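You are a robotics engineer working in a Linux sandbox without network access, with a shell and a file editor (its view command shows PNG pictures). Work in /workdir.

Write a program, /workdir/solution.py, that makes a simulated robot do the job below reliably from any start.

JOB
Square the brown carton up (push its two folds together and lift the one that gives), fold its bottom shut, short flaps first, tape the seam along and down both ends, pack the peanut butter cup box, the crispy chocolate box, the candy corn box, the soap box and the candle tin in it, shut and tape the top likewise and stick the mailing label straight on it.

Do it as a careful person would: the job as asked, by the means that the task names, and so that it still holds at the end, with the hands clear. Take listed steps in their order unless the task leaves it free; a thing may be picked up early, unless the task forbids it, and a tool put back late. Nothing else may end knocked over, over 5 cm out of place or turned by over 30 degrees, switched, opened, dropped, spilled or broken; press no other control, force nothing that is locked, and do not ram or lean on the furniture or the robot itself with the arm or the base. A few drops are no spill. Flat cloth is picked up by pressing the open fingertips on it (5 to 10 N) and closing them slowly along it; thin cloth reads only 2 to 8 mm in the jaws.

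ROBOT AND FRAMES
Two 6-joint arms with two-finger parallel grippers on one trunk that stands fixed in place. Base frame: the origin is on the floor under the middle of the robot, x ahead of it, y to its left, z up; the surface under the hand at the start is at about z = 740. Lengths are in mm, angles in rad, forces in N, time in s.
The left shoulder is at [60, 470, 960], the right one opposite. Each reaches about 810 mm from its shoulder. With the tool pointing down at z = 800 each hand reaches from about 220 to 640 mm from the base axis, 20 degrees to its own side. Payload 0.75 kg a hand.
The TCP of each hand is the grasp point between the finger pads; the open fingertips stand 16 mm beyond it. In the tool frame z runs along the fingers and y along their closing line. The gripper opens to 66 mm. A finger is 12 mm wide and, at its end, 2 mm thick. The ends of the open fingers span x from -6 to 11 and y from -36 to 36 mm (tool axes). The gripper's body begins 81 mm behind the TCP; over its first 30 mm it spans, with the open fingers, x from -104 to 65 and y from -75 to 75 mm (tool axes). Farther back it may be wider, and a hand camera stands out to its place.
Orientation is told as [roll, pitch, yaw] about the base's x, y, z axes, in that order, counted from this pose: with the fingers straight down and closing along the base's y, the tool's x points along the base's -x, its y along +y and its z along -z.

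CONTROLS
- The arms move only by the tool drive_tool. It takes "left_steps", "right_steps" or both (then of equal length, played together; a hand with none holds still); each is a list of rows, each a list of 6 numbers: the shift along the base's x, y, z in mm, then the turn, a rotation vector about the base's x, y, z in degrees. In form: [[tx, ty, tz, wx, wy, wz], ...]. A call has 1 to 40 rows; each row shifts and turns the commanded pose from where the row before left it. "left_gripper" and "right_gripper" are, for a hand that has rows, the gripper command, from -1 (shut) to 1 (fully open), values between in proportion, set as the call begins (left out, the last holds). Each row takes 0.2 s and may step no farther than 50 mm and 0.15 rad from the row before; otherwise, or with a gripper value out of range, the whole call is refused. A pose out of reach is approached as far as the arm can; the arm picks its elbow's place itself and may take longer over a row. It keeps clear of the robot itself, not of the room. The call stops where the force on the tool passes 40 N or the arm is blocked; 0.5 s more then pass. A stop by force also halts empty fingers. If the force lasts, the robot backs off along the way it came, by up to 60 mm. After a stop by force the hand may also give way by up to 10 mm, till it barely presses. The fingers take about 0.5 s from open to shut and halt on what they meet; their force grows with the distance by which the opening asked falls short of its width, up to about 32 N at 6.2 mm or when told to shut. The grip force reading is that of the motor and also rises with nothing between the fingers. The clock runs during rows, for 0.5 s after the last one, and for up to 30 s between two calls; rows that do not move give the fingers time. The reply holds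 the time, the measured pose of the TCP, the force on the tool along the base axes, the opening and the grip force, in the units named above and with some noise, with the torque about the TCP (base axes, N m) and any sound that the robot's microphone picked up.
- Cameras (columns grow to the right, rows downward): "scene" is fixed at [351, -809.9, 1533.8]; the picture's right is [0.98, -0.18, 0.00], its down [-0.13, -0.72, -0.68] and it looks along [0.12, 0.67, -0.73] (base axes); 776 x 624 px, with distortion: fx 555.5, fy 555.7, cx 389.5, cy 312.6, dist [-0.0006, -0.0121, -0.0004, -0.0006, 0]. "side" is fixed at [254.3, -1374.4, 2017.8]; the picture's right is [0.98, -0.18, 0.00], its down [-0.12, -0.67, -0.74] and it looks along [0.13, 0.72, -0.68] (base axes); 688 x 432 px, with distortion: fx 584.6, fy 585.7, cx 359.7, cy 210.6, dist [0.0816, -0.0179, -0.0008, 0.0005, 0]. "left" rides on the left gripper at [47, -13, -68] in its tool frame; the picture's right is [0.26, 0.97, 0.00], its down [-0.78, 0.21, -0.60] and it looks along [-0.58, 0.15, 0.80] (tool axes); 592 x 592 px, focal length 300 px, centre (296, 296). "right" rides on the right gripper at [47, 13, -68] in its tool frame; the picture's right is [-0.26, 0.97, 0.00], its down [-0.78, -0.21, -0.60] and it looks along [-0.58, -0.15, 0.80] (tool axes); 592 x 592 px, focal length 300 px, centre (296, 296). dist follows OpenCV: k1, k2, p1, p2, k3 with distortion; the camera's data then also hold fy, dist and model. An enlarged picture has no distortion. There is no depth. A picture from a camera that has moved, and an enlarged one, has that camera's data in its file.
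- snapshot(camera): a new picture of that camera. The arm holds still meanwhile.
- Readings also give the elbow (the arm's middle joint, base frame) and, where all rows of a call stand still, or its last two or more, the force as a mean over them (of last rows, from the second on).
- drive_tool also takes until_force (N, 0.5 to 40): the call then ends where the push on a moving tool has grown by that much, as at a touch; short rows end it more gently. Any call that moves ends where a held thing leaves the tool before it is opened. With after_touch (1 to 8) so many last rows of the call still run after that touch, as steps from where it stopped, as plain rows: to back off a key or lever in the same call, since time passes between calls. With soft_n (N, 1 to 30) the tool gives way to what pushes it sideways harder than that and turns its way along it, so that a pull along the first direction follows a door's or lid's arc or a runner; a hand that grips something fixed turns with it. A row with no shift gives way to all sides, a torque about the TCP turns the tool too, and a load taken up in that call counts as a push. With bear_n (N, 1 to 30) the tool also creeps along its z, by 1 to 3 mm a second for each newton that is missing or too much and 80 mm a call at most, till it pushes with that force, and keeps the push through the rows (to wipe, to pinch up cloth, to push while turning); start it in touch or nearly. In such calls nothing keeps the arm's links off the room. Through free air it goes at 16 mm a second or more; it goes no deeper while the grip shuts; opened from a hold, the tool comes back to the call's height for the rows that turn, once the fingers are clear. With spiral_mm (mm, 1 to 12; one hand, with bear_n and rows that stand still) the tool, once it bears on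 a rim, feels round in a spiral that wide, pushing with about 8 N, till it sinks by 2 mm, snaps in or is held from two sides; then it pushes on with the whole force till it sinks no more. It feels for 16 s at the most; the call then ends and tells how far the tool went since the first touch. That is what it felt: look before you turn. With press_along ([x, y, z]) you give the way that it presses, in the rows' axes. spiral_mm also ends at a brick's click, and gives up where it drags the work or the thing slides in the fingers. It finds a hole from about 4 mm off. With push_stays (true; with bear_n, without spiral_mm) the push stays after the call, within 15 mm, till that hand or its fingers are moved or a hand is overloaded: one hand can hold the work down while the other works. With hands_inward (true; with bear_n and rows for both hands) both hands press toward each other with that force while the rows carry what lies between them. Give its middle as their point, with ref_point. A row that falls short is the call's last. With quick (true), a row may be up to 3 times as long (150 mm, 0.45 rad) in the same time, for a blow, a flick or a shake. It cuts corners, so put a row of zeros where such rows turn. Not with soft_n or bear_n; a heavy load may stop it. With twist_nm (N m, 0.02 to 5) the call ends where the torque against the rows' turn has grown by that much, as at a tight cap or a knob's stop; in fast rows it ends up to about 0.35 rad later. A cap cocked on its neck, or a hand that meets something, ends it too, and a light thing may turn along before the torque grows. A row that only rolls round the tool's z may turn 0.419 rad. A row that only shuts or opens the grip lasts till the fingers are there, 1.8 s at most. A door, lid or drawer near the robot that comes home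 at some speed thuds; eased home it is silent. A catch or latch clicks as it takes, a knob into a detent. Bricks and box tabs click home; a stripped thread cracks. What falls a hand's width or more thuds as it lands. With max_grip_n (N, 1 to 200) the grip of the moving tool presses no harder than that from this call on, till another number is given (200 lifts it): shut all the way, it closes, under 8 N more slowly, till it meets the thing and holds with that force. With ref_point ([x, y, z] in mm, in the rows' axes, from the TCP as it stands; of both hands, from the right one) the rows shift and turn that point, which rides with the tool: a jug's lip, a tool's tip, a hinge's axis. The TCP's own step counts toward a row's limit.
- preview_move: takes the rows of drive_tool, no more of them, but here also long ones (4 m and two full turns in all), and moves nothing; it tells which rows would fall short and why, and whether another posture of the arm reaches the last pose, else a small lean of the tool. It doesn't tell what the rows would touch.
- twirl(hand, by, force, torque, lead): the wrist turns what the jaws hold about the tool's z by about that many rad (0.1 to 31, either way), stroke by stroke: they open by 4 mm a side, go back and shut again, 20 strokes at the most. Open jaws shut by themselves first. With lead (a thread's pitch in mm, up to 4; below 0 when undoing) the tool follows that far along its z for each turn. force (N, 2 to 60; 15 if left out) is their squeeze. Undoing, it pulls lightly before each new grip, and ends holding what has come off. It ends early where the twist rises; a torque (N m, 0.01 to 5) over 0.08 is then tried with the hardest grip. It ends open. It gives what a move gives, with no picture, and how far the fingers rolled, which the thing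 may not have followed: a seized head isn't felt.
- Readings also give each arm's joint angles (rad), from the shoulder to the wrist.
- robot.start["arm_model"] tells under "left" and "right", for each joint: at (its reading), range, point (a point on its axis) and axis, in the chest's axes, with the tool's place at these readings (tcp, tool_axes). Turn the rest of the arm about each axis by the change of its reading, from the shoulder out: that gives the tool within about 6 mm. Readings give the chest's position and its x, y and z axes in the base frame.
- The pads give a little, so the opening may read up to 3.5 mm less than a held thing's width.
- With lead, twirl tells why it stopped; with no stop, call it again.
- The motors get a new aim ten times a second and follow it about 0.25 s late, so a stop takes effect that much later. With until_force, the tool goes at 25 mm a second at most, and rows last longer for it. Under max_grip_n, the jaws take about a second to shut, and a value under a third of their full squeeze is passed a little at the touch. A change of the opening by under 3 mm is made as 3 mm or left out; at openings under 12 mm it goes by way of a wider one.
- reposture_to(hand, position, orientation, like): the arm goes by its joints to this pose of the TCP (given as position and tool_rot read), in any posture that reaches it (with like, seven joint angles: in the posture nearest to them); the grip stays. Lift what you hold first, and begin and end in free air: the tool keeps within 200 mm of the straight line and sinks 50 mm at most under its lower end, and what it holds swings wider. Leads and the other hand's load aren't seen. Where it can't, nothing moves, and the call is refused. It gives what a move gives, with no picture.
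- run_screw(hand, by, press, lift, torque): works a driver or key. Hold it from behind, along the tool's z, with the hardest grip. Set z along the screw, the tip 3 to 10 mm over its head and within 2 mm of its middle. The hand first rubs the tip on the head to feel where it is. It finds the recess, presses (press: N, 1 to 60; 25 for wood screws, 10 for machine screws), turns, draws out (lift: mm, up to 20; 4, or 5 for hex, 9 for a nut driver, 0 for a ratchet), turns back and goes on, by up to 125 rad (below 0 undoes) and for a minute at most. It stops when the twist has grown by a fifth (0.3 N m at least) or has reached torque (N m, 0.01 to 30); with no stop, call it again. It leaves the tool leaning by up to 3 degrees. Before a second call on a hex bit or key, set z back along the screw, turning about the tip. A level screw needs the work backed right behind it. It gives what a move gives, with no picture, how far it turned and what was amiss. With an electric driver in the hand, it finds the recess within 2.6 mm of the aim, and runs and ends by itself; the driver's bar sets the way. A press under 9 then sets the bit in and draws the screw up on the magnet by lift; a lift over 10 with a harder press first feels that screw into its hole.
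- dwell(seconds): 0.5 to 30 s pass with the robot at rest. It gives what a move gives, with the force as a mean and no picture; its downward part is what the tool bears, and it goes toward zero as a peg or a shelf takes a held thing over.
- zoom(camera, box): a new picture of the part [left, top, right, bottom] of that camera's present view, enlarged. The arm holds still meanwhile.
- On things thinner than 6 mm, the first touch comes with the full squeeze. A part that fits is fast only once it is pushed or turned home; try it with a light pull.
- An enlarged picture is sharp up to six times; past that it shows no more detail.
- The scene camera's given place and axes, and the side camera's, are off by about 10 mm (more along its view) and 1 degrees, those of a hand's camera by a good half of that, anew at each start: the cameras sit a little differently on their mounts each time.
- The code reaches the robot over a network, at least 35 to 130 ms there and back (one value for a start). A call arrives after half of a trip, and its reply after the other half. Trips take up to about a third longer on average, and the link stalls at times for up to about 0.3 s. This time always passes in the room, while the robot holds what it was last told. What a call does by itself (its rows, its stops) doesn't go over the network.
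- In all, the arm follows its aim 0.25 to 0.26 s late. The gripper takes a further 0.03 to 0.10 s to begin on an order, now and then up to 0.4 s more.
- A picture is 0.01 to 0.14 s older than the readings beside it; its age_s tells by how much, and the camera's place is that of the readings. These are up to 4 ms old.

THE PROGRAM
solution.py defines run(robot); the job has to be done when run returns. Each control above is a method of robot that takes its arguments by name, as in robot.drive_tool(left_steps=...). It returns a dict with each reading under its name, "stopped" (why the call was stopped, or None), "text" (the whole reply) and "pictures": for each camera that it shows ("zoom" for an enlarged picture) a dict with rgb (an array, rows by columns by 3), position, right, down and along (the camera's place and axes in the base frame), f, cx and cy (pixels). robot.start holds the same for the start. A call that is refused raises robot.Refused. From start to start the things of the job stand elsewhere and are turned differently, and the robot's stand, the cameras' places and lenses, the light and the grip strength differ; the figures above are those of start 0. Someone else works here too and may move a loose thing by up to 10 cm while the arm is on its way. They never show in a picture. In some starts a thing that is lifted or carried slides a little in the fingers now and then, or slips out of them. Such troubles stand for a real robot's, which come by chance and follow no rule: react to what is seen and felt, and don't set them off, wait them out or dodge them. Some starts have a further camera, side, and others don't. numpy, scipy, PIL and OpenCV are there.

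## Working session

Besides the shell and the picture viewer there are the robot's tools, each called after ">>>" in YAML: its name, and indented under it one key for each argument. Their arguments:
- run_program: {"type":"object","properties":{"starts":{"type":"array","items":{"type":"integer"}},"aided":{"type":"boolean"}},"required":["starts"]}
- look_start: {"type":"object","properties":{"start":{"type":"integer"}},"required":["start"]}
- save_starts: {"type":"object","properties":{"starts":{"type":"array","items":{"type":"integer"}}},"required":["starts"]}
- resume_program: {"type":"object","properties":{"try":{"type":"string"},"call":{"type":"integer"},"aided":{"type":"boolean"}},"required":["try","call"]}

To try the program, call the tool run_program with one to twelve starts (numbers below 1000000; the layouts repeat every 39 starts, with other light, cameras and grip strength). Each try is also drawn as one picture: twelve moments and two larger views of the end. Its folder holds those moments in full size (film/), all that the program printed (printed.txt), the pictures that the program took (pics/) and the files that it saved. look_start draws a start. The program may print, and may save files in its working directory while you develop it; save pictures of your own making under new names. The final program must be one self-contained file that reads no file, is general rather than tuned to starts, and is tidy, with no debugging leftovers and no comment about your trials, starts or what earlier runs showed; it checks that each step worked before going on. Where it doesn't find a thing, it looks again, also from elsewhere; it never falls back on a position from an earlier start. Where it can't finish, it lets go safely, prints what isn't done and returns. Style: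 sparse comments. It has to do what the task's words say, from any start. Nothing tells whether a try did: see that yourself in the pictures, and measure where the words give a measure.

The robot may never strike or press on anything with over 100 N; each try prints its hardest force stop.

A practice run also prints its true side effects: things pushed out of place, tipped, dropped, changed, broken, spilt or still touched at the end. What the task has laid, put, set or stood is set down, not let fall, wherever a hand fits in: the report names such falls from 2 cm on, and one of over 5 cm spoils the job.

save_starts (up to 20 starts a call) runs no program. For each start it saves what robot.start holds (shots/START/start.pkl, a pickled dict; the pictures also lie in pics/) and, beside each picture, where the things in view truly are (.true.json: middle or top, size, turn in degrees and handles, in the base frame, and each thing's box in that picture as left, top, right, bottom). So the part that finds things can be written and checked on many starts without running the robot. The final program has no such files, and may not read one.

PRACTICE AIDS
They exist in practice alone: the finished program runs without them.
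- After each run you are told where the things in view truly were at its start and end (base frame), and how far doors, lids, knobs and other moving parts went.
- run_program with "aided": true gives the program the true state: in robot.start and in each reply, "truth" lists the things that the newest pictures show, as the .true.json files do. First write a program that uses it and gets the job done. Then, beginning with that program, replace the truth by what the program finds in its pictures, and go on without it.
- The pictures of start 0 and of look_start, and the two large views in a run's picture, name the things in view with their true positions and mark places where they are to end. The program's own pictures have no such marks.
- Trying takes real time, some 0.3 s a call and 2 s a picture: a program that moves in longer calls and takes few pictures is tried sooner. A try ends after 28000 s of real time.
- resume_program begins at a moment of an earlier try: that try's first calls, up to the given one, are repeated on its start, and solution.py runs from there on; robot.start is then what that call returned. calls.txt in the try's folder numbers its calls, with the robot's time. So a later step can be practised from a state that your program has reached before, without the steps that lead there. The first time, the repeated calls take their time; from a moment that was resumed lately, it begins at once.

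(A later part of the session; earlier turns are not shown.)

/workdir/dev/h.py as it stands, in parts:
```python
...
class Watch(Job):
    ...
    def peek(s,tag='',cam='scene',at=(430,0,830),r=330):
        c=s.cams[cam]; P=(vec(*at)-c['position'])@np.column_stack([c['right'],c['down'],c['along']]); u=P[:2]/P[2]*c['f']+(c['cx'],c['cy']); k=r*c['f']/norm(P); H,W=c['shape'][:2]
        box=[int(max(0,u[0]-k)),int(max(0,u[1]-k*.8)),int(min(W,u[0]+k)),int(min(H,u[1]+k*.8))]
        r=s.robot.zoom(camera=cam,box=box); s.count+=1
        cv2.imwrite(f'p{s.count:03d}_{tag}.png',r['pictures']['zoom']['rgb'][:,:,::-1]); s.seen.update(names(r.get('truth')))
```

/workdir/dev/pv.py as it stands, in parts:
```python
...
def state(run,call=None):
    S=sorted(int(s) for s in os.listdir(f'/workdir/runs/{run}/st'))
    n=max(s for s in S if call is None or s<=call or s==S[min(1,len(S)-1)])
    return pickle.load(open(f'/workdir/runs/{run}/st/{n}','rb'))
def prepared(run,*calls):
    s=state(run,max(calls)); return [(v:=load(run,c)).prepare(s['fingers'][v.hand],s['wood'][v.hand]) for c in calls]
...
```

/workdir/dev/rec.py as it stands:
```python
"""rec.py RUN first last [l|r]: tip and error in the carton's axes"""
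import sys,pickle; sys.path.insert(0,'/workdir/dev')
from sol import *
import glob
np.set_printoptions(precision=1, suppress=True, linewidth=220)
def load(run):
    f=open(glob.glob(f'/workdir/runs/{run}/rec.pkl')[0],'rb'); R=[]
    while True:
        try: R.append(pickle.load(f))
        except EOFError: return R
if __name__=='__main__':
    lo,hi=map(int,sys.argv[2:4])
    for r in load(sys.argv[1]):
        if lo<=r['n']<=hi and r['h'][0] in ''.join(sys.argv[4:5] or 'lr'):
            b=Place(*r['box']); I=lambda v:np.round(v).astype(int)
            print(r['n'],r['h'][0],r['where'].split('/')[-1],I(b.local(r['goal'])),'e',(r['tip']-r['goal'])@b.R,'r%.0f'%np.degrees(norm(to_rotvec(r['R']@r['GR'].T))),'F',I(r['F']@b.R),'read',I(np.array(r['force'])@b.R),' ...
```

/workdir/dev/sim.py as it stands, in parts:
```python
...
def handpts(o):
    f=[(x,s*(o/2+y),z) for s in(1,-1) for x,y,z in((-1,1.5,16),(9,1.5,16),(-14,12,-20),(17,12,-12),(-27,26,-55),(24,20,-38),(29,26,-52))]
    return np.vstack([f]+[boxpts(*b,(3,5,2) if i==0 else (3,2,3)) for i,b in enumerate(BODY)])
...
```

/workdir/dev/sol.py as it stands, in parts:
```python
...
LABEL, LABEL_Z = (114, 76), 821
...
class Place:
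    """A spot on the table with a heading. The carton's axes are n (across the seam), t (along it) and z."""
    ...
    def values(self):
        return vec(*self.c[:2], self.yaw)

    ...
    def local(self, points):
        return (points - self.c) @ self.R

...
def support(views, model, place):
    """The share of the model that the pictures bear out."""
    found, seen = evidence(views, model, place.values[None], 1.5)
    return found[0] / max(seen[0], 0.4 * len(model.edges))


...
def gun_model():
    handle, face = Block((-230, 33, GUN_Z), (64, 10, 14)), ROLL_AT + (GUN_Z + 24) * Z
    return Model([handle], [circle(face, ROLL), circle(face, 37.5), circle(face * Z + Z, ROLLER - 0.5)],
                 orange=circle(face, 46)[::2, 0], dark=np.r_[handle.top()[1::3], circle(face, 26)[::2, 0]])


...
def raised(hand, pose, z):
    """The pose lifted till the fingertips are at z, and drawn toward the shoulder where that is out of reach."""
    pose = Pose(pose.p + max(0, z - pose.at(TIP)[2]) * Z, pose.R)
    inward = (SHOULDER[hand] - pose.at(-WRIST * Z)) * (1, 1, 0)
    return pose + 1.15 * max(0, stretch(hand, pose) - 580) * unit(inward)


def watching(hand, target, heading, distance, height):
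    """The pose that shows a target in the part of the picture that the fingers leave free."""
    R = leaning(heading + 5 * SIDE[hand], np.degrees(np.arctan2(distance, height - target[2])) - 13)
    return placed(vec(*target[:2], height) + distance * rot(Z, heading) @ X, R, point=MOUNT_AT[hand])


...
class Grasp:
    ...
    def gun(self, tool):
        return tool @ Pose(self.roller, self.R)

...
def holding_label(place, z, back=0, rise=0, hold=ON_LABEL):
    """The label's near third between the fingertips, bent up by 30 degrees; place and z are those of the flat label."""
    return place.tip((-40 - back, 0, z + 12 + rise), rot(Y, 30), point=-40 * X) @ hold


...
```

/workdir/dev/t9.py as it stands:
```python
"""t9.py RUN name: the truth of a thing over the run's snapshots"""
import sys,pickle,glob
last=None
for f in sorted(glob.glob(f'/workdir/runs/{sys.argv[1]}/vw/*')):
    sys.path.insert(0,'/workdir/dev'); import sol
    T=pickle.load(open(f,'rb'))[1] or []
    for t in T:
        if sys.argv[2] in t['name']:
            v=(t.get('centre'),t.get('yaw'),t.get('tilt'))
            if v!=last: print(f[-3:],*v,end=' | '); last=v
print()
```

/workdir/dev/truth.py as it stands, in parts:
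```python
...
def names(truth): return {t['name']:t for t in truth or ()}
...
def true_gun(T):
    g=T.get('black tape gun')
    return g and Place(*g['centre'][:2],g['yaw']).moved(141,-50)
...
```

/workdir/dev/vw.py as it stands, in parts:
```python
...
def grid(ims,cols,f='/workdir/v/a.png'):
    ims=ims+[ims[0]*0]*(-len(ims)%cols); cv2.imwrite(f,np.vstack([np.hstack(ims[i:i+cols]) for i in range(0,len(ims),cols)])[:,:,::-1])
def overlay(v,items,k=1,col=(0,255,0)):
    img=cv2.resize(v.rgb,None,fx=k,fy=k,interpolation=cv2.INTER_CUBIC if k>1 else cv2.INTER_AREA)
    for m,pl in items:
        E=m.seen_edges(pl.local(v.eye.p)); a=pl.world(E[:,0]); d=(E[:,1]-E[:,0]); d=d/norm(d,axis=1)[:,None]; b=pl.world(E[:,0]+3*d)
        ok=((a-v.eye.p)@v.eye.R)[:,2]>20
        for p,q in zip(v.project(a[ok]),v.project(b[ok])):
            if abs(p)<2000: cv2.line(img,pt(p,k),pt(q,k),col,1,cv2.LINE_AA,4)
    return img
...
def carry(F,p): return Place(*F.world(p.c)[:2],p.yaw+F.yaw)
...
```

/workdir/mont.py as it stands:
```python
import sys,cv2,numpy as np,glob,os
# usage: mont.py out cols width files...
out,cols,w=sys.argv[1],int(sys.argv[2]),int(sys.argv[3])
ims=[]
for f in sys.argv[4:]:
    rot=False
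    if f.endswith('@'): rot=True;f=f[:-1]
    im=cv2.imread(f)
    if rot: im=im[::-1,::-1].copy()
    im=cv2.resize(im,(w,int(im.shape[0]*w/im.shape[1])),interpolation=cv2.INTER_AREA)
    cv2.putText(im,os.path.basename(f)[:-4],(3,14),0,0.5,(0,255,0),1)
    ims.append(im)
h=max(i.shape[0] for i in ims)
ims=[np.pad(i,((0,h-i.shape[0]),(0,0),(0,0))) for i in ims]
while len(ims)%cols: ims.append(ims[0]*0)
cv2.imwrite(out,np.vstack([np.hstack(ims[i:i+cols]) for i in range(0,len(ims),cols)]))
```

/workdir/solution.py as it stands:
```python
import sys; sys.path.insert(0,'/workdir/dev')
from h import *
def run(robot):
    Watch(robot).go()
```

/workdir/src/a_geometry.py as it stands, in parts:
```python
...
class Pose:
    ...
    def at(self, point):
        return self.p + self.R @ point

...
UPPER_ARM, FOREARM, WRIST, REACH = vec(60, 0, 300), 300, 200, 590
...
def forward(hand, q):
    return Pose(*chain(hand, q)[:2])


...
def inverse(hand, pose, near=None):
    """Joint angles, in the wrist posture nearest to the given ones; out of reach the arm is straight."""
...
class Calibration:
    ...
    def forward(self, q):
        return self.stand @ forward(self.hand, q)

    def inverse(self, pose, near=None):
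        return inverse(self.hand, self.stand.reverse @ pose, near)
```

```bash
cd /workdir && cat > dev/t15.py <<'EOF'
import sys; sys.path.insert(0,'/workdir/dev')
from vw import *
import pv
run='107_start87'
ims=[]
g0=true_gun(names(pv.prepared(run,503)[0].truth)); g1=true_gun(names(pv.prepared(run,533)[0].truth))
for c in (506,517,533,534):
    s=pv.state(run,c); V=pv.prepared(run,c); m=gun_model()
    a,b=carry(s['F'],g0),carry(s['F'],g1)
    print(c,support(V,m,a),support(V,m,b))
    im=overlay(V[0],[(m,a)],1,(0,255,0)); V[0].rgb=im[:,:,::-1].copy() if False else V[0].rgb
    im2=overlay(V[0],[(m,b)],1,(255,0,255))
    ims.append(cv2.resize(np.maximum(im,im2),(500,500)))
grid(ims,4)
EOF
./py dev/t15.py
```

```text
506 0.7884307148207168 0.09896543394698228
517 0.005171039274760655 0.4705305461966947
533 0.13672484156348325 0.6765724054668855
534 -0.0004499959963645336 0.39616429465157643
```

```bash
cd /workdir && cat > dev/t16.py <<'EOF'
import sys; sys.path.insert(0,'/workdir/dev')
from sim import *
import pv
s=pv.state('107_start87',504); B=s['bench']; print(B.label,B.gun,s['carton'].place)
lab0=B.label; lab=Place(lab0.c[0]+10.5,lab0.c[1]-12.2,lab0.yaw-12)
p0=raised('right',watching('right',lab0.at(z=LABEL_Z),lab0.yaw+180,110,LABEL_Z+245),850)
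p1=raised('right',holding_label(lab,LABEL_Z,35),924)
p2=holding_label(lab,LABEL_Z,35);p3=holding_label(lab,LABEL_Z,0,-2)
a,b=inverse('right',p0),inverse('right',p1); print(a,b)
for sh in np.linspace(0,1,11):
    g=forward('right',a+(b-a)*sh); P=g.p+handpts(51)@g.R.T; k=P[:,2].argmin(); print(sh.round(1),g.p,P[k],B.gun.local(P[k]))
for g in (p2,p3):
    P=g.p+handpts(51)@g.R.T; k=np.argsort(P[:,2])[:6]; print(g.p); print(B.gun.local(P[k]))
    q=inverse('right',g); print(q*1, 'wrist',B.gun.local(g.at(-WRIST*Z)))
EOF
./py dev/t16.py; sed -n 1,201p src/a_geometry.py
```

```text
(508.9, -464.6) turned 16.5 (612.3, -337.1) turned 16.7 (401.8, -23.0) turned 58.3
[-0.1  0.   1.7  0.1  1.2 -0.3] [ 0.5  0.1  2.5 -1.7  1.  -2.6]
0.0 [ 464.6 -496.3 1008.7] [ 453.6 -471.   991.3] [-190.5  -82.6  991.3]
0.1 [ 448.8 -506.   984.4] [ 429.6 -489.4  963.9] [-218.8  -93.4  963.9]
0.2 [ 435.5 -516.2  966.4] [ 416.8 -503.4  944.6] [-235.  -103.1  944.6]
0.3 [ 425.5 -525.7  954. ] [ 401.6 -524.   933.7] [-255.6 -118.5  933.7]
0.4 [ 419.4 -533.1  946.4] [ 394.1 -543.1  930.6] [-268.2 -134.6  930.6]
0.5 [ 417.2 -537.1  942.3] [ 443.7 -535.6  925.6] [-218.6 -141.7  925.6]
0.6 [ 418.4 -536.4  940.5] [ 439.9 -530.6  918.4] [-220.8 -135.8  918.4]
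0.7 [ 421.9 -530.1  939.7] [ 436.5 -523.6  912.7] [-222.  -128.1  912.7]
0.8 [ 426.4 -518.   938.6] [ 360.3 -430.5  907.1] [-268.2  -17.   907.1]
0.9 [ 430.2 -499.9  936.1] [ 379.8 -406.   902.4] [-242.5    0.8  902.4]
1.0 [ 431.3 -476.5  931.4] [ 350.1 -412.7  888.7] [-272.9    3.   888.7]
[ 431.3 -476.5  840.4]
[[-272.9    3.   797.7]
 [-244.8  -17.8  806.4]
 [-225.9  -57.6  807.1]
 [-293.7  -15.6  807.2]
 [-286.2   22.9  807.6]
 [-238.2  -32.3  807.9]]
[ 0.5  0.4  2.5 -1.9  1.1 -2.2] wrist [-315.9   72.3  917. ]
[ 466.2 -473.8  838.4]
[[-238.7   -4.5  795.7]
 [-210.6  -25.2  804.4]
 [-191.7  -65.   805.1]
 [-259.5  -23.1  805.2]
 [-252.    15.5  805.6]
 [-204.   -39.7  805.9]]
[ 0.4  0.5  2.3 -1.9  1.  -2.3] wrist [-281.7   64.8  915. ]
"""Squares, tapes, packs and labels the carton with both arms. Lengths in mm, angles in degrees (joints in rad)."""
import collections
import contextlib
import copy
import functools
import itertools

import cv2
import numpy as np
from scipy.optimize import least_squares, minimize
from scipy.spatial.transform import Rotation


class Trouble(Exception):
    """A step did not work."""


# ---------------------------------------------------------------- geometry

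X, Y, Z = np.eye(3)
ZERO = np.zeros(3)
HANDS = ('left', 'right')
SIDE = {'left': 1, 'right': -1}
DOWN, FORWARD = np.diag([-1.0, 1.0, -1.0]), np.diag([1.0, -1.0, -1.0])
norm = np.linalg.norm


def vec(*values):
    return np.array(values, float)


def unit(v):
    return np.asarray(v, float) / norm(v)


def sin(degrees):
    return np.sin(np.radians(degrees))


def cos(degrees):
    return np.cos(np.radians(degrees))


def wrap(degrees, period=360):
    return (degrees + period / 2) % period - period / 2


def cross(a, b):
    return np.array([a[1] * b[2] - a[2] * b[1], a[2] * b[0] - a[0] * b[2], a[0] * b[1] - a[1] * b[0]])


def from_rotvec(w):
    return cv2.Rodrigues(np.asarray(w, float))[0]


def to_rotvec(R):
    return Rotation.from_matrix(R).as_rotvec()


def rot(axis, degrees):
    return from_rotvec(unit(axis) * np.radians(degrees))


def aim(z, x=None, y=None):
    """Tool axes with the fingers along z and the x or y axis as near as can be to the one given."""
    z = unit(z)
    y = unit(cross(z, x) if y is None else y - z * (y @ z))
    return np.column_stack([cross(y, z), y, z])


def steps(first, last, size):
    return np.linspace(first, last, max(1, int(np.ceil(abs(last - first) / size))) + 1)


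class Pose:
    """Place and axes of the TCP, with the force that the hand is to exert."""

    def __init__(self, p, R, F=ZERO):
        self.p, self.R, self.F = np.asarray(p, float), R, np.asarray(F, float)

    def __add__(self, shift):
        return Pose(self.p + shift, self.R, self.F)

    def at(self, point):
        return self.p + self.R @ point

    def __matmul__(self, other):
        return Pose(self.at(other.p), self.R @ other.R)

    @property
    def reverse(self):
        return Pose(-self.p @ self.R, self.R.T)

    def back(self, distance):
        return Pose(self.p - distance * self.R[:, 2], self.R)


TIP = vec(4, 0, 16)


def placed(p, R, F=ZERO, point=TIP):
    """The pose that puts a point of the tool at p."""
    return Pose(p - R @ point, R, F)


# ---------------------------------------------------------------- arm model

SHOULDER = {h: vec(60, 470 * SIDE[h], 960) for h in HANDS}
MIRROR = {'left': vec(-1, 1, 1, -1, 1, -1), 'right': np.ones(6)}
LOWEST = vec(-3.054, -1.815, 0.035, -3.054, -1.833, -3.054)
HIGHEST = vec(3.054, 1.222, 3.107, 3.054, 2.199, 3.054)
UPPER_ARM, FOREARM, WRIST, REACH = vec(60, 0, 300), 300, 200, 590
STIFFNESS = vec(70, 300, 230, 60, 100, 8) * 1e3
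FRICTION = vec(3, 1.5, 5.5, 3.5, 4.3, 3.5) / 1e3
GEAR_LOSS = vec(0.3, 0.6, 0.6, 0.3, 0.3, 0.3)
SAG = vec(0, 39, 19, 86, 20, 0) / 1e6


def chain(hand, q):
    """TCP, tool axes, and a point and the direction of each joint's axis."""
    q = q * MIRROR[hand]
    frames = [np.eye(3)]
    for axis, angle in zip((Z, Y, Y, Z, Y, Z), q):
        frames.append(frames[-1] @ from_rotvec(axis * angle))
    shoulder = SHOULDER[hand]
    elbow = shoulder + frames[2] @ UPPER_ARM
    wrist = elbow + FOREARM * frames[3][:, 2]
    axes = np.array([frame[:, k] for frame, k in zip(frames[1:], (2, 1, 1, 2, 1, 2))]) * MIRROR[hand][:, None]
    return wrist + WRIST * frames[6][:, 2], frames[6], np.array([shoulder, shoulder, elbow, wrist, wrist, wrist]), axes


def forward(hand, q):
    return Pose(*chain(hand, q)[:2])


def stretch(hand, pose):
    return norm(pose.at(-WRIST * Z) - SHOULDER[hand])


def inverse(hand, pose, near=None):
    """Joint angles, in the wrist posture nearest to the given ones; out of reach the arm is straight."""
    w = pose.at(-WRIST * Z) - SHOULDER[hand]
    upper = norm(UPPER_ARM)
    d = np.clip(norm(w), 60, upper + FOREARM - 0.5)
    slope = np.arctan2(np.hypot(w[0], w[1]), w[2])
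    q1 = np.arctan2(w[1], w[0])
    q2 = slope - np.arccos((upper ** 2 + d * d - FOREARM ** 2) / (2 * upper * d)) - np.arctan2(*UPPER_ARM[::2])
    q3 = slope + np.arccos((FOREARM ** 2 + d * d - upper ** 2) / (2 * FOREARM * d)) - q2
    M = (from_rotvec(Z * q1) @ from_rotvec(Y * (q2 + q3))).T @ pose.R
    postures = [MIRROR[hand] * vec(q1, q2, q3, np.arctan2(s * M[1, 2], s * M[0, 2]),
                                   s * np.arccos(np.clip(M[2, 2], -1, 1)), np.arctan2(s * M[2, 1], -s * M[2, 0]))
                for s in (1, -1)]
    if near is None:
        return postures[0]
    for q in postures:
        q[3::2] += 2 * np.pi * np.round((near - q)[3::2] / (2 * np.pi))
    return min(postures, key=lambda q: np.abs(q - near).sum())


def joint_room(q):
    return min((q - LOWEST).min(), (HIGHEST - q).min())


def deflection(hand, q, loads):
    """How far the soft joints give under the arm's own weight and under (force, tool point) loads."""
    p, R, points, axes = chain(hand, q)
    weights = np.array([points[3]] * 3 + [p - 100 * R[:, 2]] * 3)
    total = -SAG * np.cross(axes, weights - points)[:, 2]
    for force, point in loads:
        total += np.cross(axes, p + R @ point - points) @ force / STIFFNESS
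    return total


def shoulder_moment(hand, q, loads=()):
    """The weight that the shoulder has to lift, in kg m."""
    p, R, points, axes = chain(hand, q)
    masses = [(1.16, points[2]), (0.55, points[3]), (1.12, p - 100 * R[:, 2])]
    masses += [(-force[2] / 9.81, p + R @ point) for force, point in loads]
    return sum(mass * cross(point - points[1], -Z) @ axes[1] for mass, point in masses) / 1000


MOUNT_AT = {h: vec(47.55, -12.6 * SIDE[h], -67.77) for h in HANDS}
MOUNT_AXES = {h: Rotation.from_matrix([[0.2561 * s, -0.7757, -0.5768], [0.9666, 0.2055 * s, 0.1528 * s],
                                       [0, -0.5967, 0.8025]]).as_matrix() for h, s in SIDE.items()}


class Calibration:
    """How an arm differs from its readings: in the joints' offsets, the camera's mount and the shoulder's stand."""
    SPREAD = np.r_[np.radians([1.2, 0.3, 0.3, 3, 1.5, 2]), 5, 4, 6, np.radians([0.4] * 3), 4, 4, 3, np.radians([0.4] * 3)]

    def __init__(self, hand, errors=np.zeros(18)):
        self.hand, self.errors = hand, errors
        self.offsets, mount_shift, mount_turn, shift, turn = np.split(errors * self.SPREAD, [6, 9, 12, 15])
        self.mount = Pose(MOUNT_AT[hand] + mount_shift, from_rotvec(mount_turn) @ MOUNT_AXES[hand])
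        self.stand = placed(SHOULDER[hand] + shift, from_rotvec(turn), point=SHOULDER[hand])

    def forward(self, q):
        return self.stand @ forward(self.hand, q)

    def inverse(self, pose, near=None):
        return inverse(self.hand, self.stand.reverse @ pose, near)
```

```bash
cd /workdir && for r in $(ls runs | grep -E '^10[0-7]'); do if [ -d runs/$r/vw ]; then echo "== $r"; ./py dev/t9.py $r "tape gun" | tr '|' '\n' | grep ' 775.0' | tr '\n' '|' | sed 's/\.0//g; s/, 775//g'; echo; fi; done 2>&1 | cut -c1-330
```

```text
== 100_start0
Traceback (most recent call last):
  File "/workdir/dev/t9.py", line 6, in <module>
    T=pickle.load(open(f,'rb'))[1] or []
      ~~~~~~~~~~~~~~~~~~~~~~~~~^^^
KeyError: 1

== 100_start13
Traceback (most recent call last):
  File "/workdir/dev/t9.py", line 6, in <module>
    T=pickle.load(open(f,'rb'))[1] or []
      ~~~~~~~~~~~~~~~~~~~~~~~~~^^^
KeyError: 1

== 100_start18
Traceback (most recent call last):
  File "/workdir/dev/t9.py", line 6, in <module>
    T=pickle.load(open(f,'rb'))[1] or []
      ~~~~~~~~~~~~~~~~~~~~~~~~~^^^
KeyError: 1

== 100_start20
Traceback (most recent call last):
  File "/workdir/dev/t9.py", line 6, in <module>
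    T=pickle.load(open(f,'rb'))[1] or []
      ~~~~~~~~~~~~~~~~~~~~~~~~~^^^
KeyError: 1

== 100_start3
Traceback (most recent call last):
  File "/workdir/dev/t9.py", line 6, in <module>
    T=pickle.load(open(f,'rb'))[1] or []
      ~~~~~~~~~~~~~~~~~~~~~~~~~^^^
KeyError: 1

== 100_start40
Traceback (most recent call last):
  File "/workdir/dev/t9.py", line 6, in <module>
    T=pickle.load(open(f,'rb'))[1] or []
      ~~~~~~~~~~~~~~~~~~~~~~~~~^^^
KeyError: 1

== 100_start43
Traceback (most recent call last):
  File "/workdir/dev/t9.py", line 6, in <module>
    T=pickle.load(open(f,'rb'))[1] or []
      ~~~~~~~~~~~~~~~~~~~~~~~~~^^^
KeyError: 1

== 100_start46
Traceback (most recent call last):
  File "/workdir/dev/t9.py", line 6, in <module>
    T=pickle.load(open(f,'rb'))[1] or []
      ~~~~~~~~~~~~~~~~~~~~~~~~~^^^
KeyError: 1

== 100_start48
Traceback (most recent call last):
  File "/workdir/dev/t9.py", line 6, in <module>
    T=pickle.load(open(f,'rb'))[1] or []
      ~~~~~~~~~~~~~~~~~~~~~~~~~^^^
KeyError: 1

== 100_start53
Traceback (most recent call last):
  File "/workdir/dev/t9.py", line 6, in <module>
    T=pickle.load(open(f,'rb'))[1] or []
      ~~~~~~~~~~~~~~~~~~~~~~~~~^^^
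KeyError: 1

== 100_start6
Traceback (most recent call last):
  File "/workdir/dev/t9.py", line 6, in <module>
    T=pickle.load(open(f,'rb'))[1] or []
      ~~~~~~~~~~~~~~~~~~~~~~~~~^^^
KeyError: 1

== 100_start8
Traceback (most recent call last):
  File "/workdir/dev/t9.py", line 6, in <module>
    T=pickle.load(open(f,'rb'))[1] or []
      ~~~~~~~~~~~~~~~~~~~~~~~~~^^^
KeyError: 1

== 101_start10
004 [465, -345] 2 0 | 377 [467, -347] 2 0 | 443 [469, -348] 2 0 |
== 101_start16
004 [458, -326] 0 0 | 373 [459, -331] 0 0 | 434 [459, -329] -1 0 |
== 101_start22
004 [425, -286] 1 0 | 194 [427, -287] 0 0 | 211 [428, -286] 1 0 | 304 [427, -287] 0 0 | 573 [428, -289] 0 0 |
== 101_start35
004 [507, -227] 0 0 | 168 [507, -226] -1 0 | 242 [506, -225] -3 0 | 509 [508, -230] 0 0 |
== 103_start52
004 [449, -346] 8 0 | 404 [454, -352] 6 0 | 477 [459, -344] 3 0 | 565 [464, -331] 2 0 | 695 [470, -334] 3 0 | 741 [451, -347] 9 0 | 857 [454, -348] 7 0 |
== 103_start57
004 [446, -318] 5 0 |
== 103_start67
004 [422, -174] 2 0 | 058 [425, -186] -6 0 | 089 [427, -190] -6 0 | 152 [427, -190] -7 0 |
== 103_start68
004 [458, -326] 0 0 | 062 [458, -331] 1 0 | 103 [460, -338] -1 0 | 289 [465, -328] -1 0 | 399 [466, -322] -2 0 | 503 [465, -326] -2 0 | 623 [465, -327] -1 0 |
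== 103_start75
004 [407, -177] 0 0 | 086 [408, -177] 0 0 |
== 103_start82
004 [408, -277] 0 0 | 183 [410, -279] 0 0 | 278 [411, -281] -4 0 | 294 [412, -283] -4 0 | 311 [355, -308] 5 0 |
== 104_start52

== 105_start52
004 [449, -346] 8 0 | 417 [459, -350] 7 0 | 486 [456, -351] 7 0 | 516 [455, -311] -24 0 |
== 105_start57
004 [446, -318] 5 0 | 492 [450, -320] 5 0 | 513 [419, -366] 18 0 | 544 [421, -366] 18 0 | 580 [430, -363] 17 0 | 600 [430, -359] 13 0 |
== 105_start67
004 [422, -174] 2 0 |
== 105_start68
004 [458, -326] 0 0 | 411 [459, -329] 0 0 |
== 105_start75
004 [407, -177] 0 0 | 183 [408, -177] 0 0 | 348 [409, -179] 0 0 | 544 [409, -180] 0 0 | 606 [412, -177] 0 0 | 637 [411, -177] 0 0 |
== 105_start82
004 [408, -277] 0 0 | 289 [419, -285] -3 0 | 434 [411, -285] -1 0 | 509 [410, -279] -2 0 | 581 [422, -284] -3 0 |
== 106_start57

== 107_start41
004 [458, -398] 11 0 | 133 [459, -393] 6 0 | 412 [473, -406] 9 0 | 443 [481, -395] 1 0 | 514 [482, -395] 1 0 |
== 107_start57
004 [446, -318] 5 0 | 457 [452, -320] 5 0 | 528 [452, -321] 5 0 |
== 107_start67
004 [422, -174] 2 0 | 206 [430, -179] 3 0 | 417 [430, -180] 3 0 | 492 [424, -175] 2 0 | 525 [426, -175] 3 0 |
== 107_start68
004 [458, -326] 0 0 | 211 [454, -329] -1 0 | 515 [465, -329] -1 0 | 581 [463, -330] 0 0 |
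== 107_start82
004 [408, -277] 0 0 | 294 [412, -279] 0 0 | 450 [411, -278] 0 0 |
== 107_start87
004 [455, -332] 17 0 | 159 [525, -313] 14 0 | 430 [461, -337] 13 0 | 503 [465, -343] 14 0 | 533 [455, -277] -37 0 |
```

```bash
cd /workdir && cat dev/h.py exp/full.py build.py lg; ls exp; ls runs/107_start87/st
```

```text
"""harness: the real Job with logs; with aided runs also errors against the truth"""
import re,sys,os,pickle,time,traceback
from sol import *
import sol
from truth import *
np.set_printoptions(precision=1, suppress=True, linewidth=220)
LOG=open('log.txt','a')
def log(*a): print(*a,file=LOG,flush=True)
sol.print=lambda *a: (log('  PRINT',*a),print(*a))
NOW=[None]
def rigid(A,B):
    a,b=A@(1,1j),B@(1,1j); r=((b-b.mean())*(a-a.mean()).conj()).sum(); r/=abs(r); t=b.mean()-r*a.mean()
    return Place(t.real,t.imag,np.degrees(np.angle(r)))
def carry(F,p): return Place(*F.world(p.c)[:2],p.yaw+F.yaw)
def wrapped(name,after):
    f=getattr(sol,name)
    def g(*a,**k):
        r=f(*a,**k); after(r,*a); return r
    setattr(sol,name,g)
def _found(p,views,model,guess,reach,turn,name,*a):
    s=NOW[0]
    if not s.bench: return
    T=s.seen; t=next((t for t in TREATS if t.name==name),None)
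    q=true_treat(T,t) if t else true_gun(T) if name=='tape gun' else true_label(T)
    e=''
    if q and s.F: q=carry(s.F,q); d=q.local(p.c)[:2]; y=wrap(p.yaw-q.yaw,180)*(name!='candle tin'); e=f'err{d} {y:.1f}' if norm(d)>3.5 or abs(y)>2 or 'label' in name else ''
    sup=support(views,model,p); mv=norm(p.c-guess.c)
    if e or mv>6 or sup<0.55 or s.verbose: log(f'  [{s.count}] {name[:9]} moved{guess.local(p.c)[:2]} {wrap(p.yaw-guess.yaw,180):.0f} s{sup:.2f}',e)
wrapped('found',_found)
wrapped('grasp_in',lambda g,*a: log(f'  grasp {g.pivot:.1f} {g.slide}'))
wrapped('hold_in',lambda h,*a: log('  hold',h.p-ON_LABEL.p,f'{np.degrees(to_rotvec(h.R@ON_LABEL.R.T))}'))
wrapped('bare_spots',lambda n,*a: log('  bare',n))
wrapped('fitted_carton',lambda r,*a: setattr(NOW[0],'share',max(r[1],NOW[0].share)))
class Stop(Exception): pass
class Watch(Job):
    verbose=False; until=None; F=None; share=0; peeks=False
    def __init__(s,robot,run=None,call=0):
        os.makedirs('st',exist_ok=True); os.makedirs('vw',exist_ok=True); s.count=call; s.seen={}; s.all={}; s.time=0; s.sounds=[]; NOW[0]=s
        if run: s.__dict__.update(pickle.load(open(f'/workdir/runs/{run}/st/{call}','rb'))); s.robot=robot
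        else:
            Job.__init__(s,robot); s.cams={c:{**{k:v for k,v in p.items() if k!='rgb'},'shape':p['rgb'].shape} for c,p in robot.start['pictures'].items()}
        s.reply=robot.start
    def save(s): pickle.dump({k:v for k,v in s.__dict__.items() if k not in('robot','reply','until','verbose','peeks')},open(f'st/{s.count}','wb'))
    def drive(s,paths,**k):
        try: Job.drive(s,paths,**k)
        finally:
            with open('rec.pkl','ab') as f:
                fr=[x for x in traceback.extract_stack() if x.filename.endswith('sol.py') and x.name in vars(Job)]
                for h in paths:
                    a=s.arms[h]; g=paths[h][-1]
                    pickle.dump(dict(n=s.count,h=h,q=a.angles,tip=a.tip,goal=g.at(a.point),F=g.F,R=a.pose.R,GR=g.R,force=s.reply.get(h+'_force'),opening=a.opening,trim=a.trim,heard=s.reply.get('heard'),
                        box=s.box and s.box.values,where='/'.join(x.name for x in fr[-2:]),line=fr[-1].lineno if fr else 0,t=s.time),f)
    def call(s,control,**k):
        r=Job.call(s,control,**k); s.count+=1
        if control!='snapshot': s.reply=r; s.time=r['time']; s.seen={}
        s.seen.update(names(r.get('truth'))); s.all.update(s.seen); s.truth=r.get('truth')
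        if r.get('stopped'): log('  STOP',s.count,'/'.join(x.name for x in traceback.extract_stack() if x.name in vars(Job) and x.name[:4]!='work'),r['stopped'][:110])
        if control!='snapshot':
            odd=[l for l in r['text'].split('\n') if l.strip() and not re.match(r'(time|left_|right_|(left|right) joints allow|chest|heard|truth|stopped in|stops so far)',l.strip())]
            if odd and not r.get('stopped'): log('  TEXT',s.count,'/'.join(x.name for x in traceback.extract_stack() if x.name in vars(Job) and x.name[:4]!='work'),' / '.join(odd).replace('out of reach, approached as far as the arm can','OOR')[:170])
            if s.verbose: open('texts.txt','a').write(f"#{s.count} {[k for k in r]}\n{r['text']}\n")
        if r.get('heard'): s.sounds.append(f"{s.count}:{r['heard'].replace('rip','r').replace(', ','').replace('snap','S')}")
        return r
    def snapshot(s,h):
        v=Job.snapshot(s,h); v.n=s.count
        pickle.dump(({k:x for k,x in v.__dict__.items() if k!='rgb'},s.truth,s.carton,s.expected,s.kinds),open(f'vw/{s.count:03d}','wb')); return v
    def inspect(s):
        s.share=0; e=s.expected; kinds=s.kinds
        try: V=Job.inspect(s)
        except Trouble: log('  unseen',f's{s.share:.2f}'); raise
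        c=s.carton; T=s.seen
        if s.F is None and s.all:
            A=s.all; Q=[(true_treat(A,t),p) for t,p in s.bench.treats.items()]+[(true_label(A),s.bench.label),(true_box(A,'flat',None)[0],e.place)]
            Q=[(a.c[:2],b.c[:2]) for a,b in Q if a]; s.F=rigid(*map(np.array,zip(*Q))); log('  frame',s.F,'edge',s.bench.edge)
        o=f'  [{s.count}] {c.shape[:4]} {c.place.values} d{e.place.local(c.place.c)[:2]} {c.place.yaw-e.place.yaw:.0f} sl{c.slant:.0f} '+' '.join(f'{k[0][0]}{k[1][0].upper()}{c.angles[k]:.0f}' for k in FLAPS if k[0] in kinds)+f' s{s.share:.2f}'+'*'*(len(V)//2-1)
        try: r=s.F and true_box(T,c.shape,c.place)
        except Exception: r=None
        if r:
            q=carry(s.F,r[0]); d=q.local(c.place.c)[:2]; y=wrap(c.place.yaw-q.yaw,180); w=T.get(C+' left wall',{}).get('now',c.slant)
            if norm(d)>3 or abs(y)>1.5 or min(abs(w-c.slant),abs(180-w-c.slant))>4: o+=f' ERR{d} {y:.1f} wall{w:.0f}'
            o+=''.join(f' TRUE {k[0][0]}{k[1][0].upper()}{v:.0f}' for k,v in r[1].items() if k[0] in kinds and abs(v-c.angles[k])>5 and not(k[0]=='long' and v>85))
        if norm(e.place.c-c.place.c)>2 or kinds or 'ERR' in o or s.share<.3 or s.verbose: log(o)
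        return V
    def work_on(s,name,action):
        if s.until and s.until in name and not s.attempt: raise Stop
        s.save(); log(f'-- {name}{" #%d"%s.attempt*bool(s.attempt)} @{s.count} t={s.time:.0f}'); s.sounds=[]
        r=Job.work_on(s,name,action)
        if s.sounds: log('  heard',' '.join(s.sounds)[:500])
        if s.peeks: s.peek(name.replace(' ','_').replace("'",''))
        return r
    def let_go(s):
        s.status('let_go'); Job.let_go(s)
    def go(s,until=None):
        s.until=until
        try: r=s.work(); log('END',r or 'DONE',f'@{s.count} t={s.time:.0f}')
        except Stop: s.save(); log('END until',s.count)
        except Exception: log('END crash',traceback.format_exc()[-900:])
    def status(s,tag='',hands=HANDS):
        t=f'  [{s.count}] {tag}'
        for h in hands:
            a=s.arms[h]; t+=f' | {h[0]} {a.tip} e{-a.error} F{np.array(s.reply.get(h+"_force",0))} o{a.opening}'
        log(t)
    def peek(s,tag='',cam='scene',at=(430,0,830),r=330):
        c=s.cams[cam]; P=(vec(*at)-c['position'])@np.column_stack([c['right'],c['down'],c['along']]); u=P[:2]/P[2]*c['f']+(c['cx'],c['cy']); k=r*c['f']/norm(P); H,W=c['shape'][:2]
        box=[int(max(0,u[0]-k)),int(max(0,u[1]-k*.8)),int(min(W,u[0]+k)),int(min(H,u[1]+k*.8))]
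        r=s.robot.zoom(camera=cam,box=box); s.count+=1
        cv2.imwrite(f'p{s.count:03d}_{tag}.png',r['pictures']['zoom']['rgb'][:,:,::-1]); s.seen.update(names(r.get('truth')))
def run(robot):
    Watch(robot).go()
"""build.py final | build.py <experiment file>"""
import sys,glob,shutil
src=''.join(open(f).read() for f in sorted(glob.glob('/workdir/src/*.py')))
open('/workdir/dev/sol.py','w').write(src)
if len(sys.argv)>1:
    if sys.argv[1]=='final': open('/workdir/solution.py','w').write(src)
    else: open('/workdir/solution.py','w').write("import sys; sys.path.insert(0,'/workdir/dev')\nfrom h import *\n"+open(sys.argv[1]).read())
#!/bin/bash
# lg RUN [grep-pattern]: filtered log
grep -v "stops so far: [0-9]*\(, the hardest at [0-9]* N\)\?$" /workdir/runs/$1/log.txt | grep -v "\] let_go" | sed 's/; the commanded pose is now.*//; s/ (the readings are.*//; s/Trying to [^:]*: //' | grep "${2:-.}" | cut -c1-230
e1.py
e2.py
e3.py
full.py
r1.py
r2.py
survey.py
0
101
145
230
250
263
27
289
313
338
363
388
398
417
504
69
81
90
```

```bash
cd /workdir && cat > exp/r3.py <<'EOF'
class W(Watch):
    def drive(s,paths,**k):
        n=len(next(iter(paths.values())))
        for i in range(0,n,14):
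            Watch.drive(s,{h:p[i:i+14] for h,p in paths.items()},**k)
            s.peek('x',at=(430,-330,830),r=260); g=true_gun(s.seen); log(s.count,s.arms['right'].tip,s.arms['right'].angles*1,g)
        if s.count>545: raise Stop
def run(robot):
    W(robot,'107_start87',504).go()
EOF
python3 build.py exp/r3.py; sed -n 500,508p runs/107_start87/calls.txt
```

```text
500 1063.0 s snapshot
501 1063.2 s snapshot
502 1070.2 s drive_tool
503 1070.2 s snapshot
504 1070.4 s snapshot
505 1074.5 s drive_tool
506 1074.6 s snapshot
507 1083.7 s drive_tool
508 1087.9 s drive_tool
```

>>> resume_program:
  try: "107_start87"
  call: 504
  aided: true

```text
start 87: the program ran to its end; ended at 1117 s after 43 calls; force stops 0; side effects: parcel label is still touched; picture: runs/108_start87/film.png
truly, at the start (base frame, mm): brown carton middle [440.0, 94.0, 742.0], turned -110.0 degrees; peanut butter cup box middle [446.0, 312.0, 760.0], turned -161.0 degrees; brown carton inside top [398.0, 109.0, 828.0], turned -110.0 degrees; crispy chocolate box middle [416.0, 400.0, 759.0], turned -159.0 degrees; candy corn box middle [574.0, 356.0, 761.0], turned -164.0 degrees; soap box middle [539.0, 442.0, 761.0], turned -161.0 degrees; candle tin middle [639.0, 437.0, 764.0], turned 109.0 degrees; mailing label middle [502.0, -467.0, 821.0], turned -73.0 degrees; brown carton back bottom flap middle [295.0, -35.0, 752.0], turned to 0.0 degrees (shut 90.0, open 0.0); brown carton back wall middle [383.0, -66.0, 752.0], turned to 178.0 degrees (shut 90.0, open 0.0); brown carton back top flap middle [472.0, -98.0, 752.0], turned to 0.0 degrees (shut 90.0, open 0.0); brown carton front bottom flap middle [352.0, 125.0, 742.0], turned to 0.0 degrees (shut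 90.0, open 0.0); brown carton left bottom flap middle [367.0, 157.0, 749.0], turned to 0.0 degrees (shut 90.0, open 0.0); brown carton left wall middle [452.0, 127.0, 749.0], turned to 2.0 degrees (shut 90.0, open 0.0); brown carton front top flap middle [529.0, 62.0, 742.0], turned to 0.0 degrees (shut 90.0, open 0.0); brown carton left top flap middle [537.0, 97.0, 749.0], turned to 0.0 degrees (shut 90.0, open 0.0)
truly, at the end (base frame, mm): brown carton middle [439.0, 53.0, 792.0], turned -32.0 degrees; peanut butter cup box middle [350.0, -43.0, 761.0], turned 151.0 degrees; brown carton inside top [393.0, -20.0, 748.0], turned -32.0 degrees; crispy chocolate box middle [379.0, 31.0, 760.0], turned 148.0 degrees; candy corn box middle [379.0, 31.0, 788.0], turned 150.0 degrees; soap box middle [325.0, -20.0, 792.0], turned 150.0 degrees; candle tin middle [384.0, -52.0, 791.0], turned 81.0 degrees; mailing label middle [368.0, -54.0, 899.0], turned 58.0 degrees; brown carton back top flap middle [375.0, -61.0, 843.0], turned to 90.2 degrees (shut 90.0, open 0.0); brown carton right top flap middle [462.0, -65.0, 836.0], turned to 93.8 degrees (shut 90.0, open 0.0); brown carton front top flap middle [416.0, 17.0, 843.0], turned to 90.2 degrees (shut 90.0, open 0.0); brown carton left top flap middle [329.0, 21.0, 839.0], turned to 89.9 degrees (shut 90.0, open 0.0); brown carton back wall middle [352.0, -97.0, 792.0], turned to 92.2 degrees (shut 90.0, open 0.0); brown carton right wall middle [499.0, -86.0, 792.0], turned to 87.8 degrees (shut 90.0, open 0.0); brown carton left wall middle [292.0, 42.0, 792.0], turned to 87.8 degrees (shut 90.0, open 0.0); brown carton back bottom flap middle [375.0, -61.0, 742.0], turned to 90.0 degrees (shut 90.0, open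 0.0)
truly, parts that move: brown carton back bottom flap turns from 90 (shut) to 0 (open) degrees: 0 at the start, 0 to 90.5 on the way, 90 at the end; brown carton back wall turns from 90 (shut) to 0 (open) degrees: 178 at the start, 45 to 178 on the way, 92.2 at the end; brown carton back top flap turns from 90 (shut) to 0 (open) degrees: 0 at the start, -1.4 to 90.3 on the way, 90.2 at the end; brown carton front bottom flap turns from 90 (shut) to 0 (open) degrees: 0 at the start, 0 to 90.5 on the way, 90 at the end; brown carton left bottom flap turns from 90 (shut) to 0 (open) degrees: 0 at the start, -0.4 to 156.4 on the way, 89.7 at the end; brown carton left wall turns from 90 (shut) to 0 (open) degrees: 2 at the start, 2 to 135 on the way, 87.8 at the end; brown carton front top flap turns from 90 (shut) to 0 (open) degrees: 0 at the start, 0 to 90.3 on the way, 90.2 at the end; brown carton left top flap turns from 90 (shut) to 0 (open) degrees: 0 at the start, -0.6 to 103.2 on the way, 89.9 at the end
```

```bash
cd /workdir; cut -c1-200 runs/108_start87/log.txt; ls runs/108_start87/*.png | wc -l
```

```text
-- stick the label on @504 t=1070
506 [ 484.  -461.7  983.5] [-0.   0.1  1.6  0.1  1.2 -0.4] (613.9, -357.4) turned 14.0
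508 [ 464.  -496.9  990.8] [-0.1  0.   1.7 -0.   1.2 -0.3] (613.9, -357.4) turned 14.0
  [509] label moved[ 10.4 -11.9] -12 s0.74 err[-0.1  0.9] 0.2
511 [ 431.  -527.2  950. ] [ 0.1  0.   1.9 -0.4  1.2 -0.8] (613.9, -357.4) turned 14.0
513 [ 423.  -546.4  937.8] [ 0.2  0.   2.1 -0.8  1.1 -1.4] (613.9, -357.4) turned 14.0
515 [ 433.6 -538.5  936.5] [ 0.3  0.1  2.2 -1.2  1.1 -1.9] (613.9, -357.4) turned 14.0
517 [ 446.9 -496.8  931.8] [ 0.5  0.1  2.4 -1.6  1.1 -2.4] (613.9, -357.4) turned 14.0
519 [ 448.5 -478.5  928.5] [ 0.5  0.1  2.4 -1.7  1.1 -2.6] (613.9, -357.4) turned 14.0
521 [ 447.3 -479.   833.7] [ 0.5  0.4  2.4 -1.9  1.1 -2.2] (613.9, -357.4) turned 14.0
523 [ 483.1 -474.8  830.6] [ 0.4  0.5  2.3 -1.9  1.1 -2.3] (613.9, -357.4) turned 14.0
525 [ 482.8 -476.4  830.4] [ 0.4  0.5  2.3 -1.9  1.1 -2.3] (613.9, -357.4) turned 14.0
527 [ 484.  -476.1  833.3] [ 0.4  0.5  2.3 -1.9  1.1 -2.3] (613.9, -357.4) turned 14.0
529 [ 496.6 -476.4  944.7] [ 0.4  0.1  2.3 -1.7  1.  -2.7] (613.9, -357.4) turned 14.0
531 [ 407.5 -413.1  843.8] [ 0.5  0.3  2.  -0.6  1.1 -2. ] (613.9, -357.4) turned 14.0
533 [ 356.3 -202.6  847.1] [ 0.5  0.4  1.8  0.5  1.1 -1.3] (538.7, -401.3) turned -36.0
535 [394.1 -64.4 951.2] [ 0.5  0.5  1.7  1.3  1.2 -0.8] None
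537 [394.  -64.  921.1] [ 0.5  0.5  1.7  1.3  1.2 -0.9] None
539 [394.3 -67.2 920.8] [ 0.5  0.5  1.7  1.3  1.2 -0.9] None
541 [394.7 -65.3 922.8] [ 0.5  0.5  1.7  1.3  1.2 -0.9] None
  hold [-11.5  -5.4   0. ] [-0. -0. -4.]
545 [407.4 -65.6 927.5] [ 0.5  0.5  1.7  1.4  1.1 -0.9] None
547 [408.4 -66.6 929.3] [ 0.5  0.5  1.7  1.4  1.1 -0.9] None
END until 547
21
```

```bash
cd /workdir; ./lg 107_start68 | sed -n '/tape the bottom @/,/lay the/p'; ./py dev/pv.py 107_start68 | cut -c1-330
```

```text
-- tape the bottom @103 t=246
  grasp 9.9 [ 4.5  0.  -2. ]
  [198] bott [389.7 -28.1  61.9] d[-2.2 -0.4] 1 sl88 lL94 lR72 s0.33
  bare 1
  PRINT the tape does not cover the seam and both ends
  heard 135:r 139:r 144:r 145:r 146:r 149:rr 150:r 153:r 156:rr 159:rr 170:r 184:S
-- tape the bottom #1 @209 t=442
  [211] tape gun moved[-85.9 -61.7] -50 s0.55 err[-79.1 -58.3] -48.5
  [213] tape gun moved[12.4 89.8] 44 s0.64 err[-3.6 -8.2] -4.7
  [216] tape gun moved[ 4.4 11.2] 5 s0.93 
  grasp 11.4 [ 2.5  0.  -0.5]
  [292] bott [393.5 -30.8  63.9] d[-0.7 -4.3] 2 sl88 lL78 lR72 s0.37
  bare 0
  heard 235:r 240:r 244:r 245:r 246:r 249:rr 250:r 253:r 254:r 256:r 259:rr 270:r 275:r 278:S
-- lay the carton on its side @295 t=602
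[4, 5, 7, 8, 10, 11, 13, 14, 16, 17, 19, 20, 22, 23, 26, 27, 38, 39, 49, 50, 68, 69, 81, 82, 91, 92, 102, 103, 114, 115, 117, 119, 126, 127, 197, 198, 200, 201, 208, 209, 211, 213, 216, 219, 226, 227, 291, 292, 294, 295, 304, 305, 314, 315, 326, 327, 329, 334, 349, 353, 354, 356, 360, 374, 391, 395, 396, 398, 402, 419, 423, 424,
```

```bash
cd /workdir && ./py dev/rec.py 107_start68 128 190 r | cut -c1-130; ./py dev/pv.py 107_start68 4 400 197 198 200 201 291 292 294 295
```

```text
131 r face_wall [   0 -147  883] e [-1.6 -3.2 -1.4] r0 F [0 0 0] read [-8  5 -7] o22 
132 r face_wall [   0 -147  883] e [1.6 3.9 0.2] r0 F [0 0 0] read [-6  5 -8] o22 
133 r face_wall [   0 -147  883] e [1.3 1.  0.6] r0 F [0 0 0] read [-4  3 -6] o22 
134 r roll [   0 -139  883] e [ 0.5  2.9 -3.1] r1 F [0 0 0] read [ 9 -6 -2] o22 
135 r roll [   0 -136  883] e [ 3.2 16.4 -0. ] r3 F [0 5 0] read [ 8 -9 -2] o23 rip
136 r roll [   0 -136  900] e [-2.1  3.4  3.9] r3 F [0 5 0] read [-7  1 -8] o24 
137 r roll [   0 -136  902] e [-1.2  1.   1.9] r3 F [0 6 0] read [-6 -2 -7] o24 
138 r roll [   0 -136  904] e [-3.1 -2.  -0.7] r3 F [0 8 0] read [-7 -3 -8] o24 
139 r roll [   0 -136  919] e [-1.4 -3.2 -4.5] r2 F [0 5 0] read [ 2 -8 -6] o24 rip
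140 r roll [   0 -136  921] e [-0.3 -3.1  0.6] r2 F [0 6 0] read [-8 -3 -8] o24 
141 r roll [   0 -136  923] e [ 0.3 -2.8 -1.3] r2 F [0 8 0] read [  3 -12  -1] o24 
142 r roll [   0 -139  954] e [4.5 0.3 3.1] r0 F [0 0 0] read [ 2 -1 -6] o22 
143 r roll [   0 -108  952] e [-0.3 -0.1 -3.1] r1 F [0 0 0] read [10 -5  0] o22 
144 r roll [   0 -106  942] e [ 0.8 -2.7  1.1] r1 F [ 0  0 -9] read [ 4 -2  8] o22 rip
145 r roll [  0 -83 942] e [ -1.5 -11.8   1.2] r1 F [ 0  0 -9] read [ 5 -3  9] o22 rip
146 r roll [  0 -55 942] e [ -0.2 -10.6   0.6] r1 F [ 0  0 -9] read [ 4 -2  5] o22 rip
149 r roll [  0 -20 942] e [-0.1 -9.3  1.1] r1 F [ 0  0 -9] read [ 6 -1  9] o22 rip, rip
150 r roll [  0  15 942] e [-2.9 -5.3  0.2] r1 F [ 0  0 -9] read [-3 -1  5] o22 rip
151 r roll [  0  17 942] e [-1.8 -7.6  0.6] r1 F [  0   0 -10] read [-6 -1  2] o22 
152 r roll [  0  19 942] e [-1.1 -8.4 -0.2] r1 F [  0   0 -12] read [-5 -1  3] o22 
153 r roll [  0  50 942] e [ 1.9 -4.3 -1. ] r1 F [ 0  0 -9] read [-6 -2  2] o22 rip
154 r roll [  0  52 942] e [ 1.2 -5.2 -0.6] r1 F [  0   0 -10] read [5 0 7] o22 
155 r roll [  0  54 942] e [-0.  -5.4 -0.9] r1 F [  0   0 -12] read [ 3 -1  7] o22 
156 r roll [  0  80 942] e [ 0.8 -4.4 -0.6] r1 F [ 0  0 -9] read [-4 -3  2] o22 rip, rip
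157 r roll [  0  82 942] e [ 1.  -5.9 -0.1] r1 F [  0   0 -10] read [-1 -2  4] o22 
158 r roll [  0  84 942] e [ 1.2 -3.7 -0.9] r1 F [  0   0 -12] read [4 0 6] o22 
159 r roll [  0 114 942] e [-0.5 -5.7 -0.9] r1 F [ 0  0 -9] read [-5 -3  2] o22 rip, rip
160 r roll [  0 116 942] e [-0.7 -1.9 -2.6] r2 F [  0   0 -10] read [-4 -2  4] o23 
161 r roll [  0 118 942] e [ 0.3 -2.1 -3.6] r2 F [  0   0 -12] read [-2 -1  5] o23 
162 r roll [  0 148 950] e [ 4.5 -3.  -0. ] r1 F [0 0 0] read [-7 -4 -6] o22 
163 r face_wall [  0 147 917] e [-1.7 -2.8 -2.9] r1 F [0 0 0] read [-3 -2 -4] o22 
164 r face_wall [  0 147 917] e [0.2 1.9 1.8] r1 F [0 0 0] read [-7 -3 -5] o22 
169 r roll [  0 139 917] e [ 0.3  0.3 -3. ] r1 F [0 0 0] read [ 8  6 -2] o22 
170 r roll [  0 136 917] e [ -0.4 -13.7   5.3] r3 F [ 0 -5  0] read [ 6  9 -3] o23 rip
171 r roll [  0 142 917] e [ 1.3 -2.6  5.7] r2 F [0 0 0] read [-6 -4 -6] o23 
172 r roll [  0 136 898] e [ 5.7  5.  19.8] r4 F [ 0 -5  0] read [2 8 5] o23 
173 r roll [  0 136 896] e [ 3.8  7.5 17.9] r5 F [ 0 -6  0] read [ 6 15  7] o22 
174 r roll [  0 136 894] e [ 3.5  5.9 19.7] r7 F [ 0 -8  0] read [ 6 17 10] o22 
175 r roll [  0 136 881] e [ 6.2 10.  26.4] r8 F [ 0 -5  0] read [ 7 17 13] o23 
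176 r roll [  0 136 879] e [ 0.5  9.4 24.8] r12 F [ 0 -6  0] read [-2 11  8] o22 
177 r roll [  0 136 877] e [ 2.7  9.1 28. ] r9 F [ 0 -8  0] read [ 6 18 12] o23 
178 r roll [  0 136 886] e [-0.2 11.5 24.7] r10 F [ 0 -5  0] read [ 6 16 15] o22 
179 r roll [  0 136 886] e [ 4.2  0.6 33.5] r10 F [ 0 -5  0] read [ 4 13 18] o22 
180 r roll [  0 136 886] e [ 4.6 -0.  35.2] r10 F [ 0 -5  0] read [ 6 13 20] o22 
181 r return_gun [  0 148 904] e [-4.3 -0.8  6.2] r6 F [0 0 0] read [-1  1  5] o23 
184 r return_gun [   0 -110  979] e [-15.8  -4.2 -21.8] r0 F [0 0 0] read [-6  3 -8] o22 snap
185 r return_gun [-237 -186  965] e [-1.8 -1.8 -2.4] r1 F [0 0 0] read [ 6 -2 -5] o22 
186 r return_gun [-270 -187  937] e [-0.7 -2.1 -1.6] r0 F [0 0 0] read [ 5 -2 -5] o22 
187 r return_gun [-267 -185  806] e [-0.2 -0.1 -2.6] r0 F [0 0 0] read [ 1  1 -2] o22 
188 r return_gun [-267 -185  806] e [-2.3  1.3 -2.8] r1 F [0 0 0] read [ 3 -1 -8] o22 
189 r return_gun [-267 -185  806] e [ 3.9 -1.7  1.3] r0 F [0 0 0] read [ 1  0 -7] o22 
190 r return_gun [-267 -185  806] e [-1.6  0.3 -0.5] r0 F [0 0 0] read [ 3 -2 -8] o22 
```

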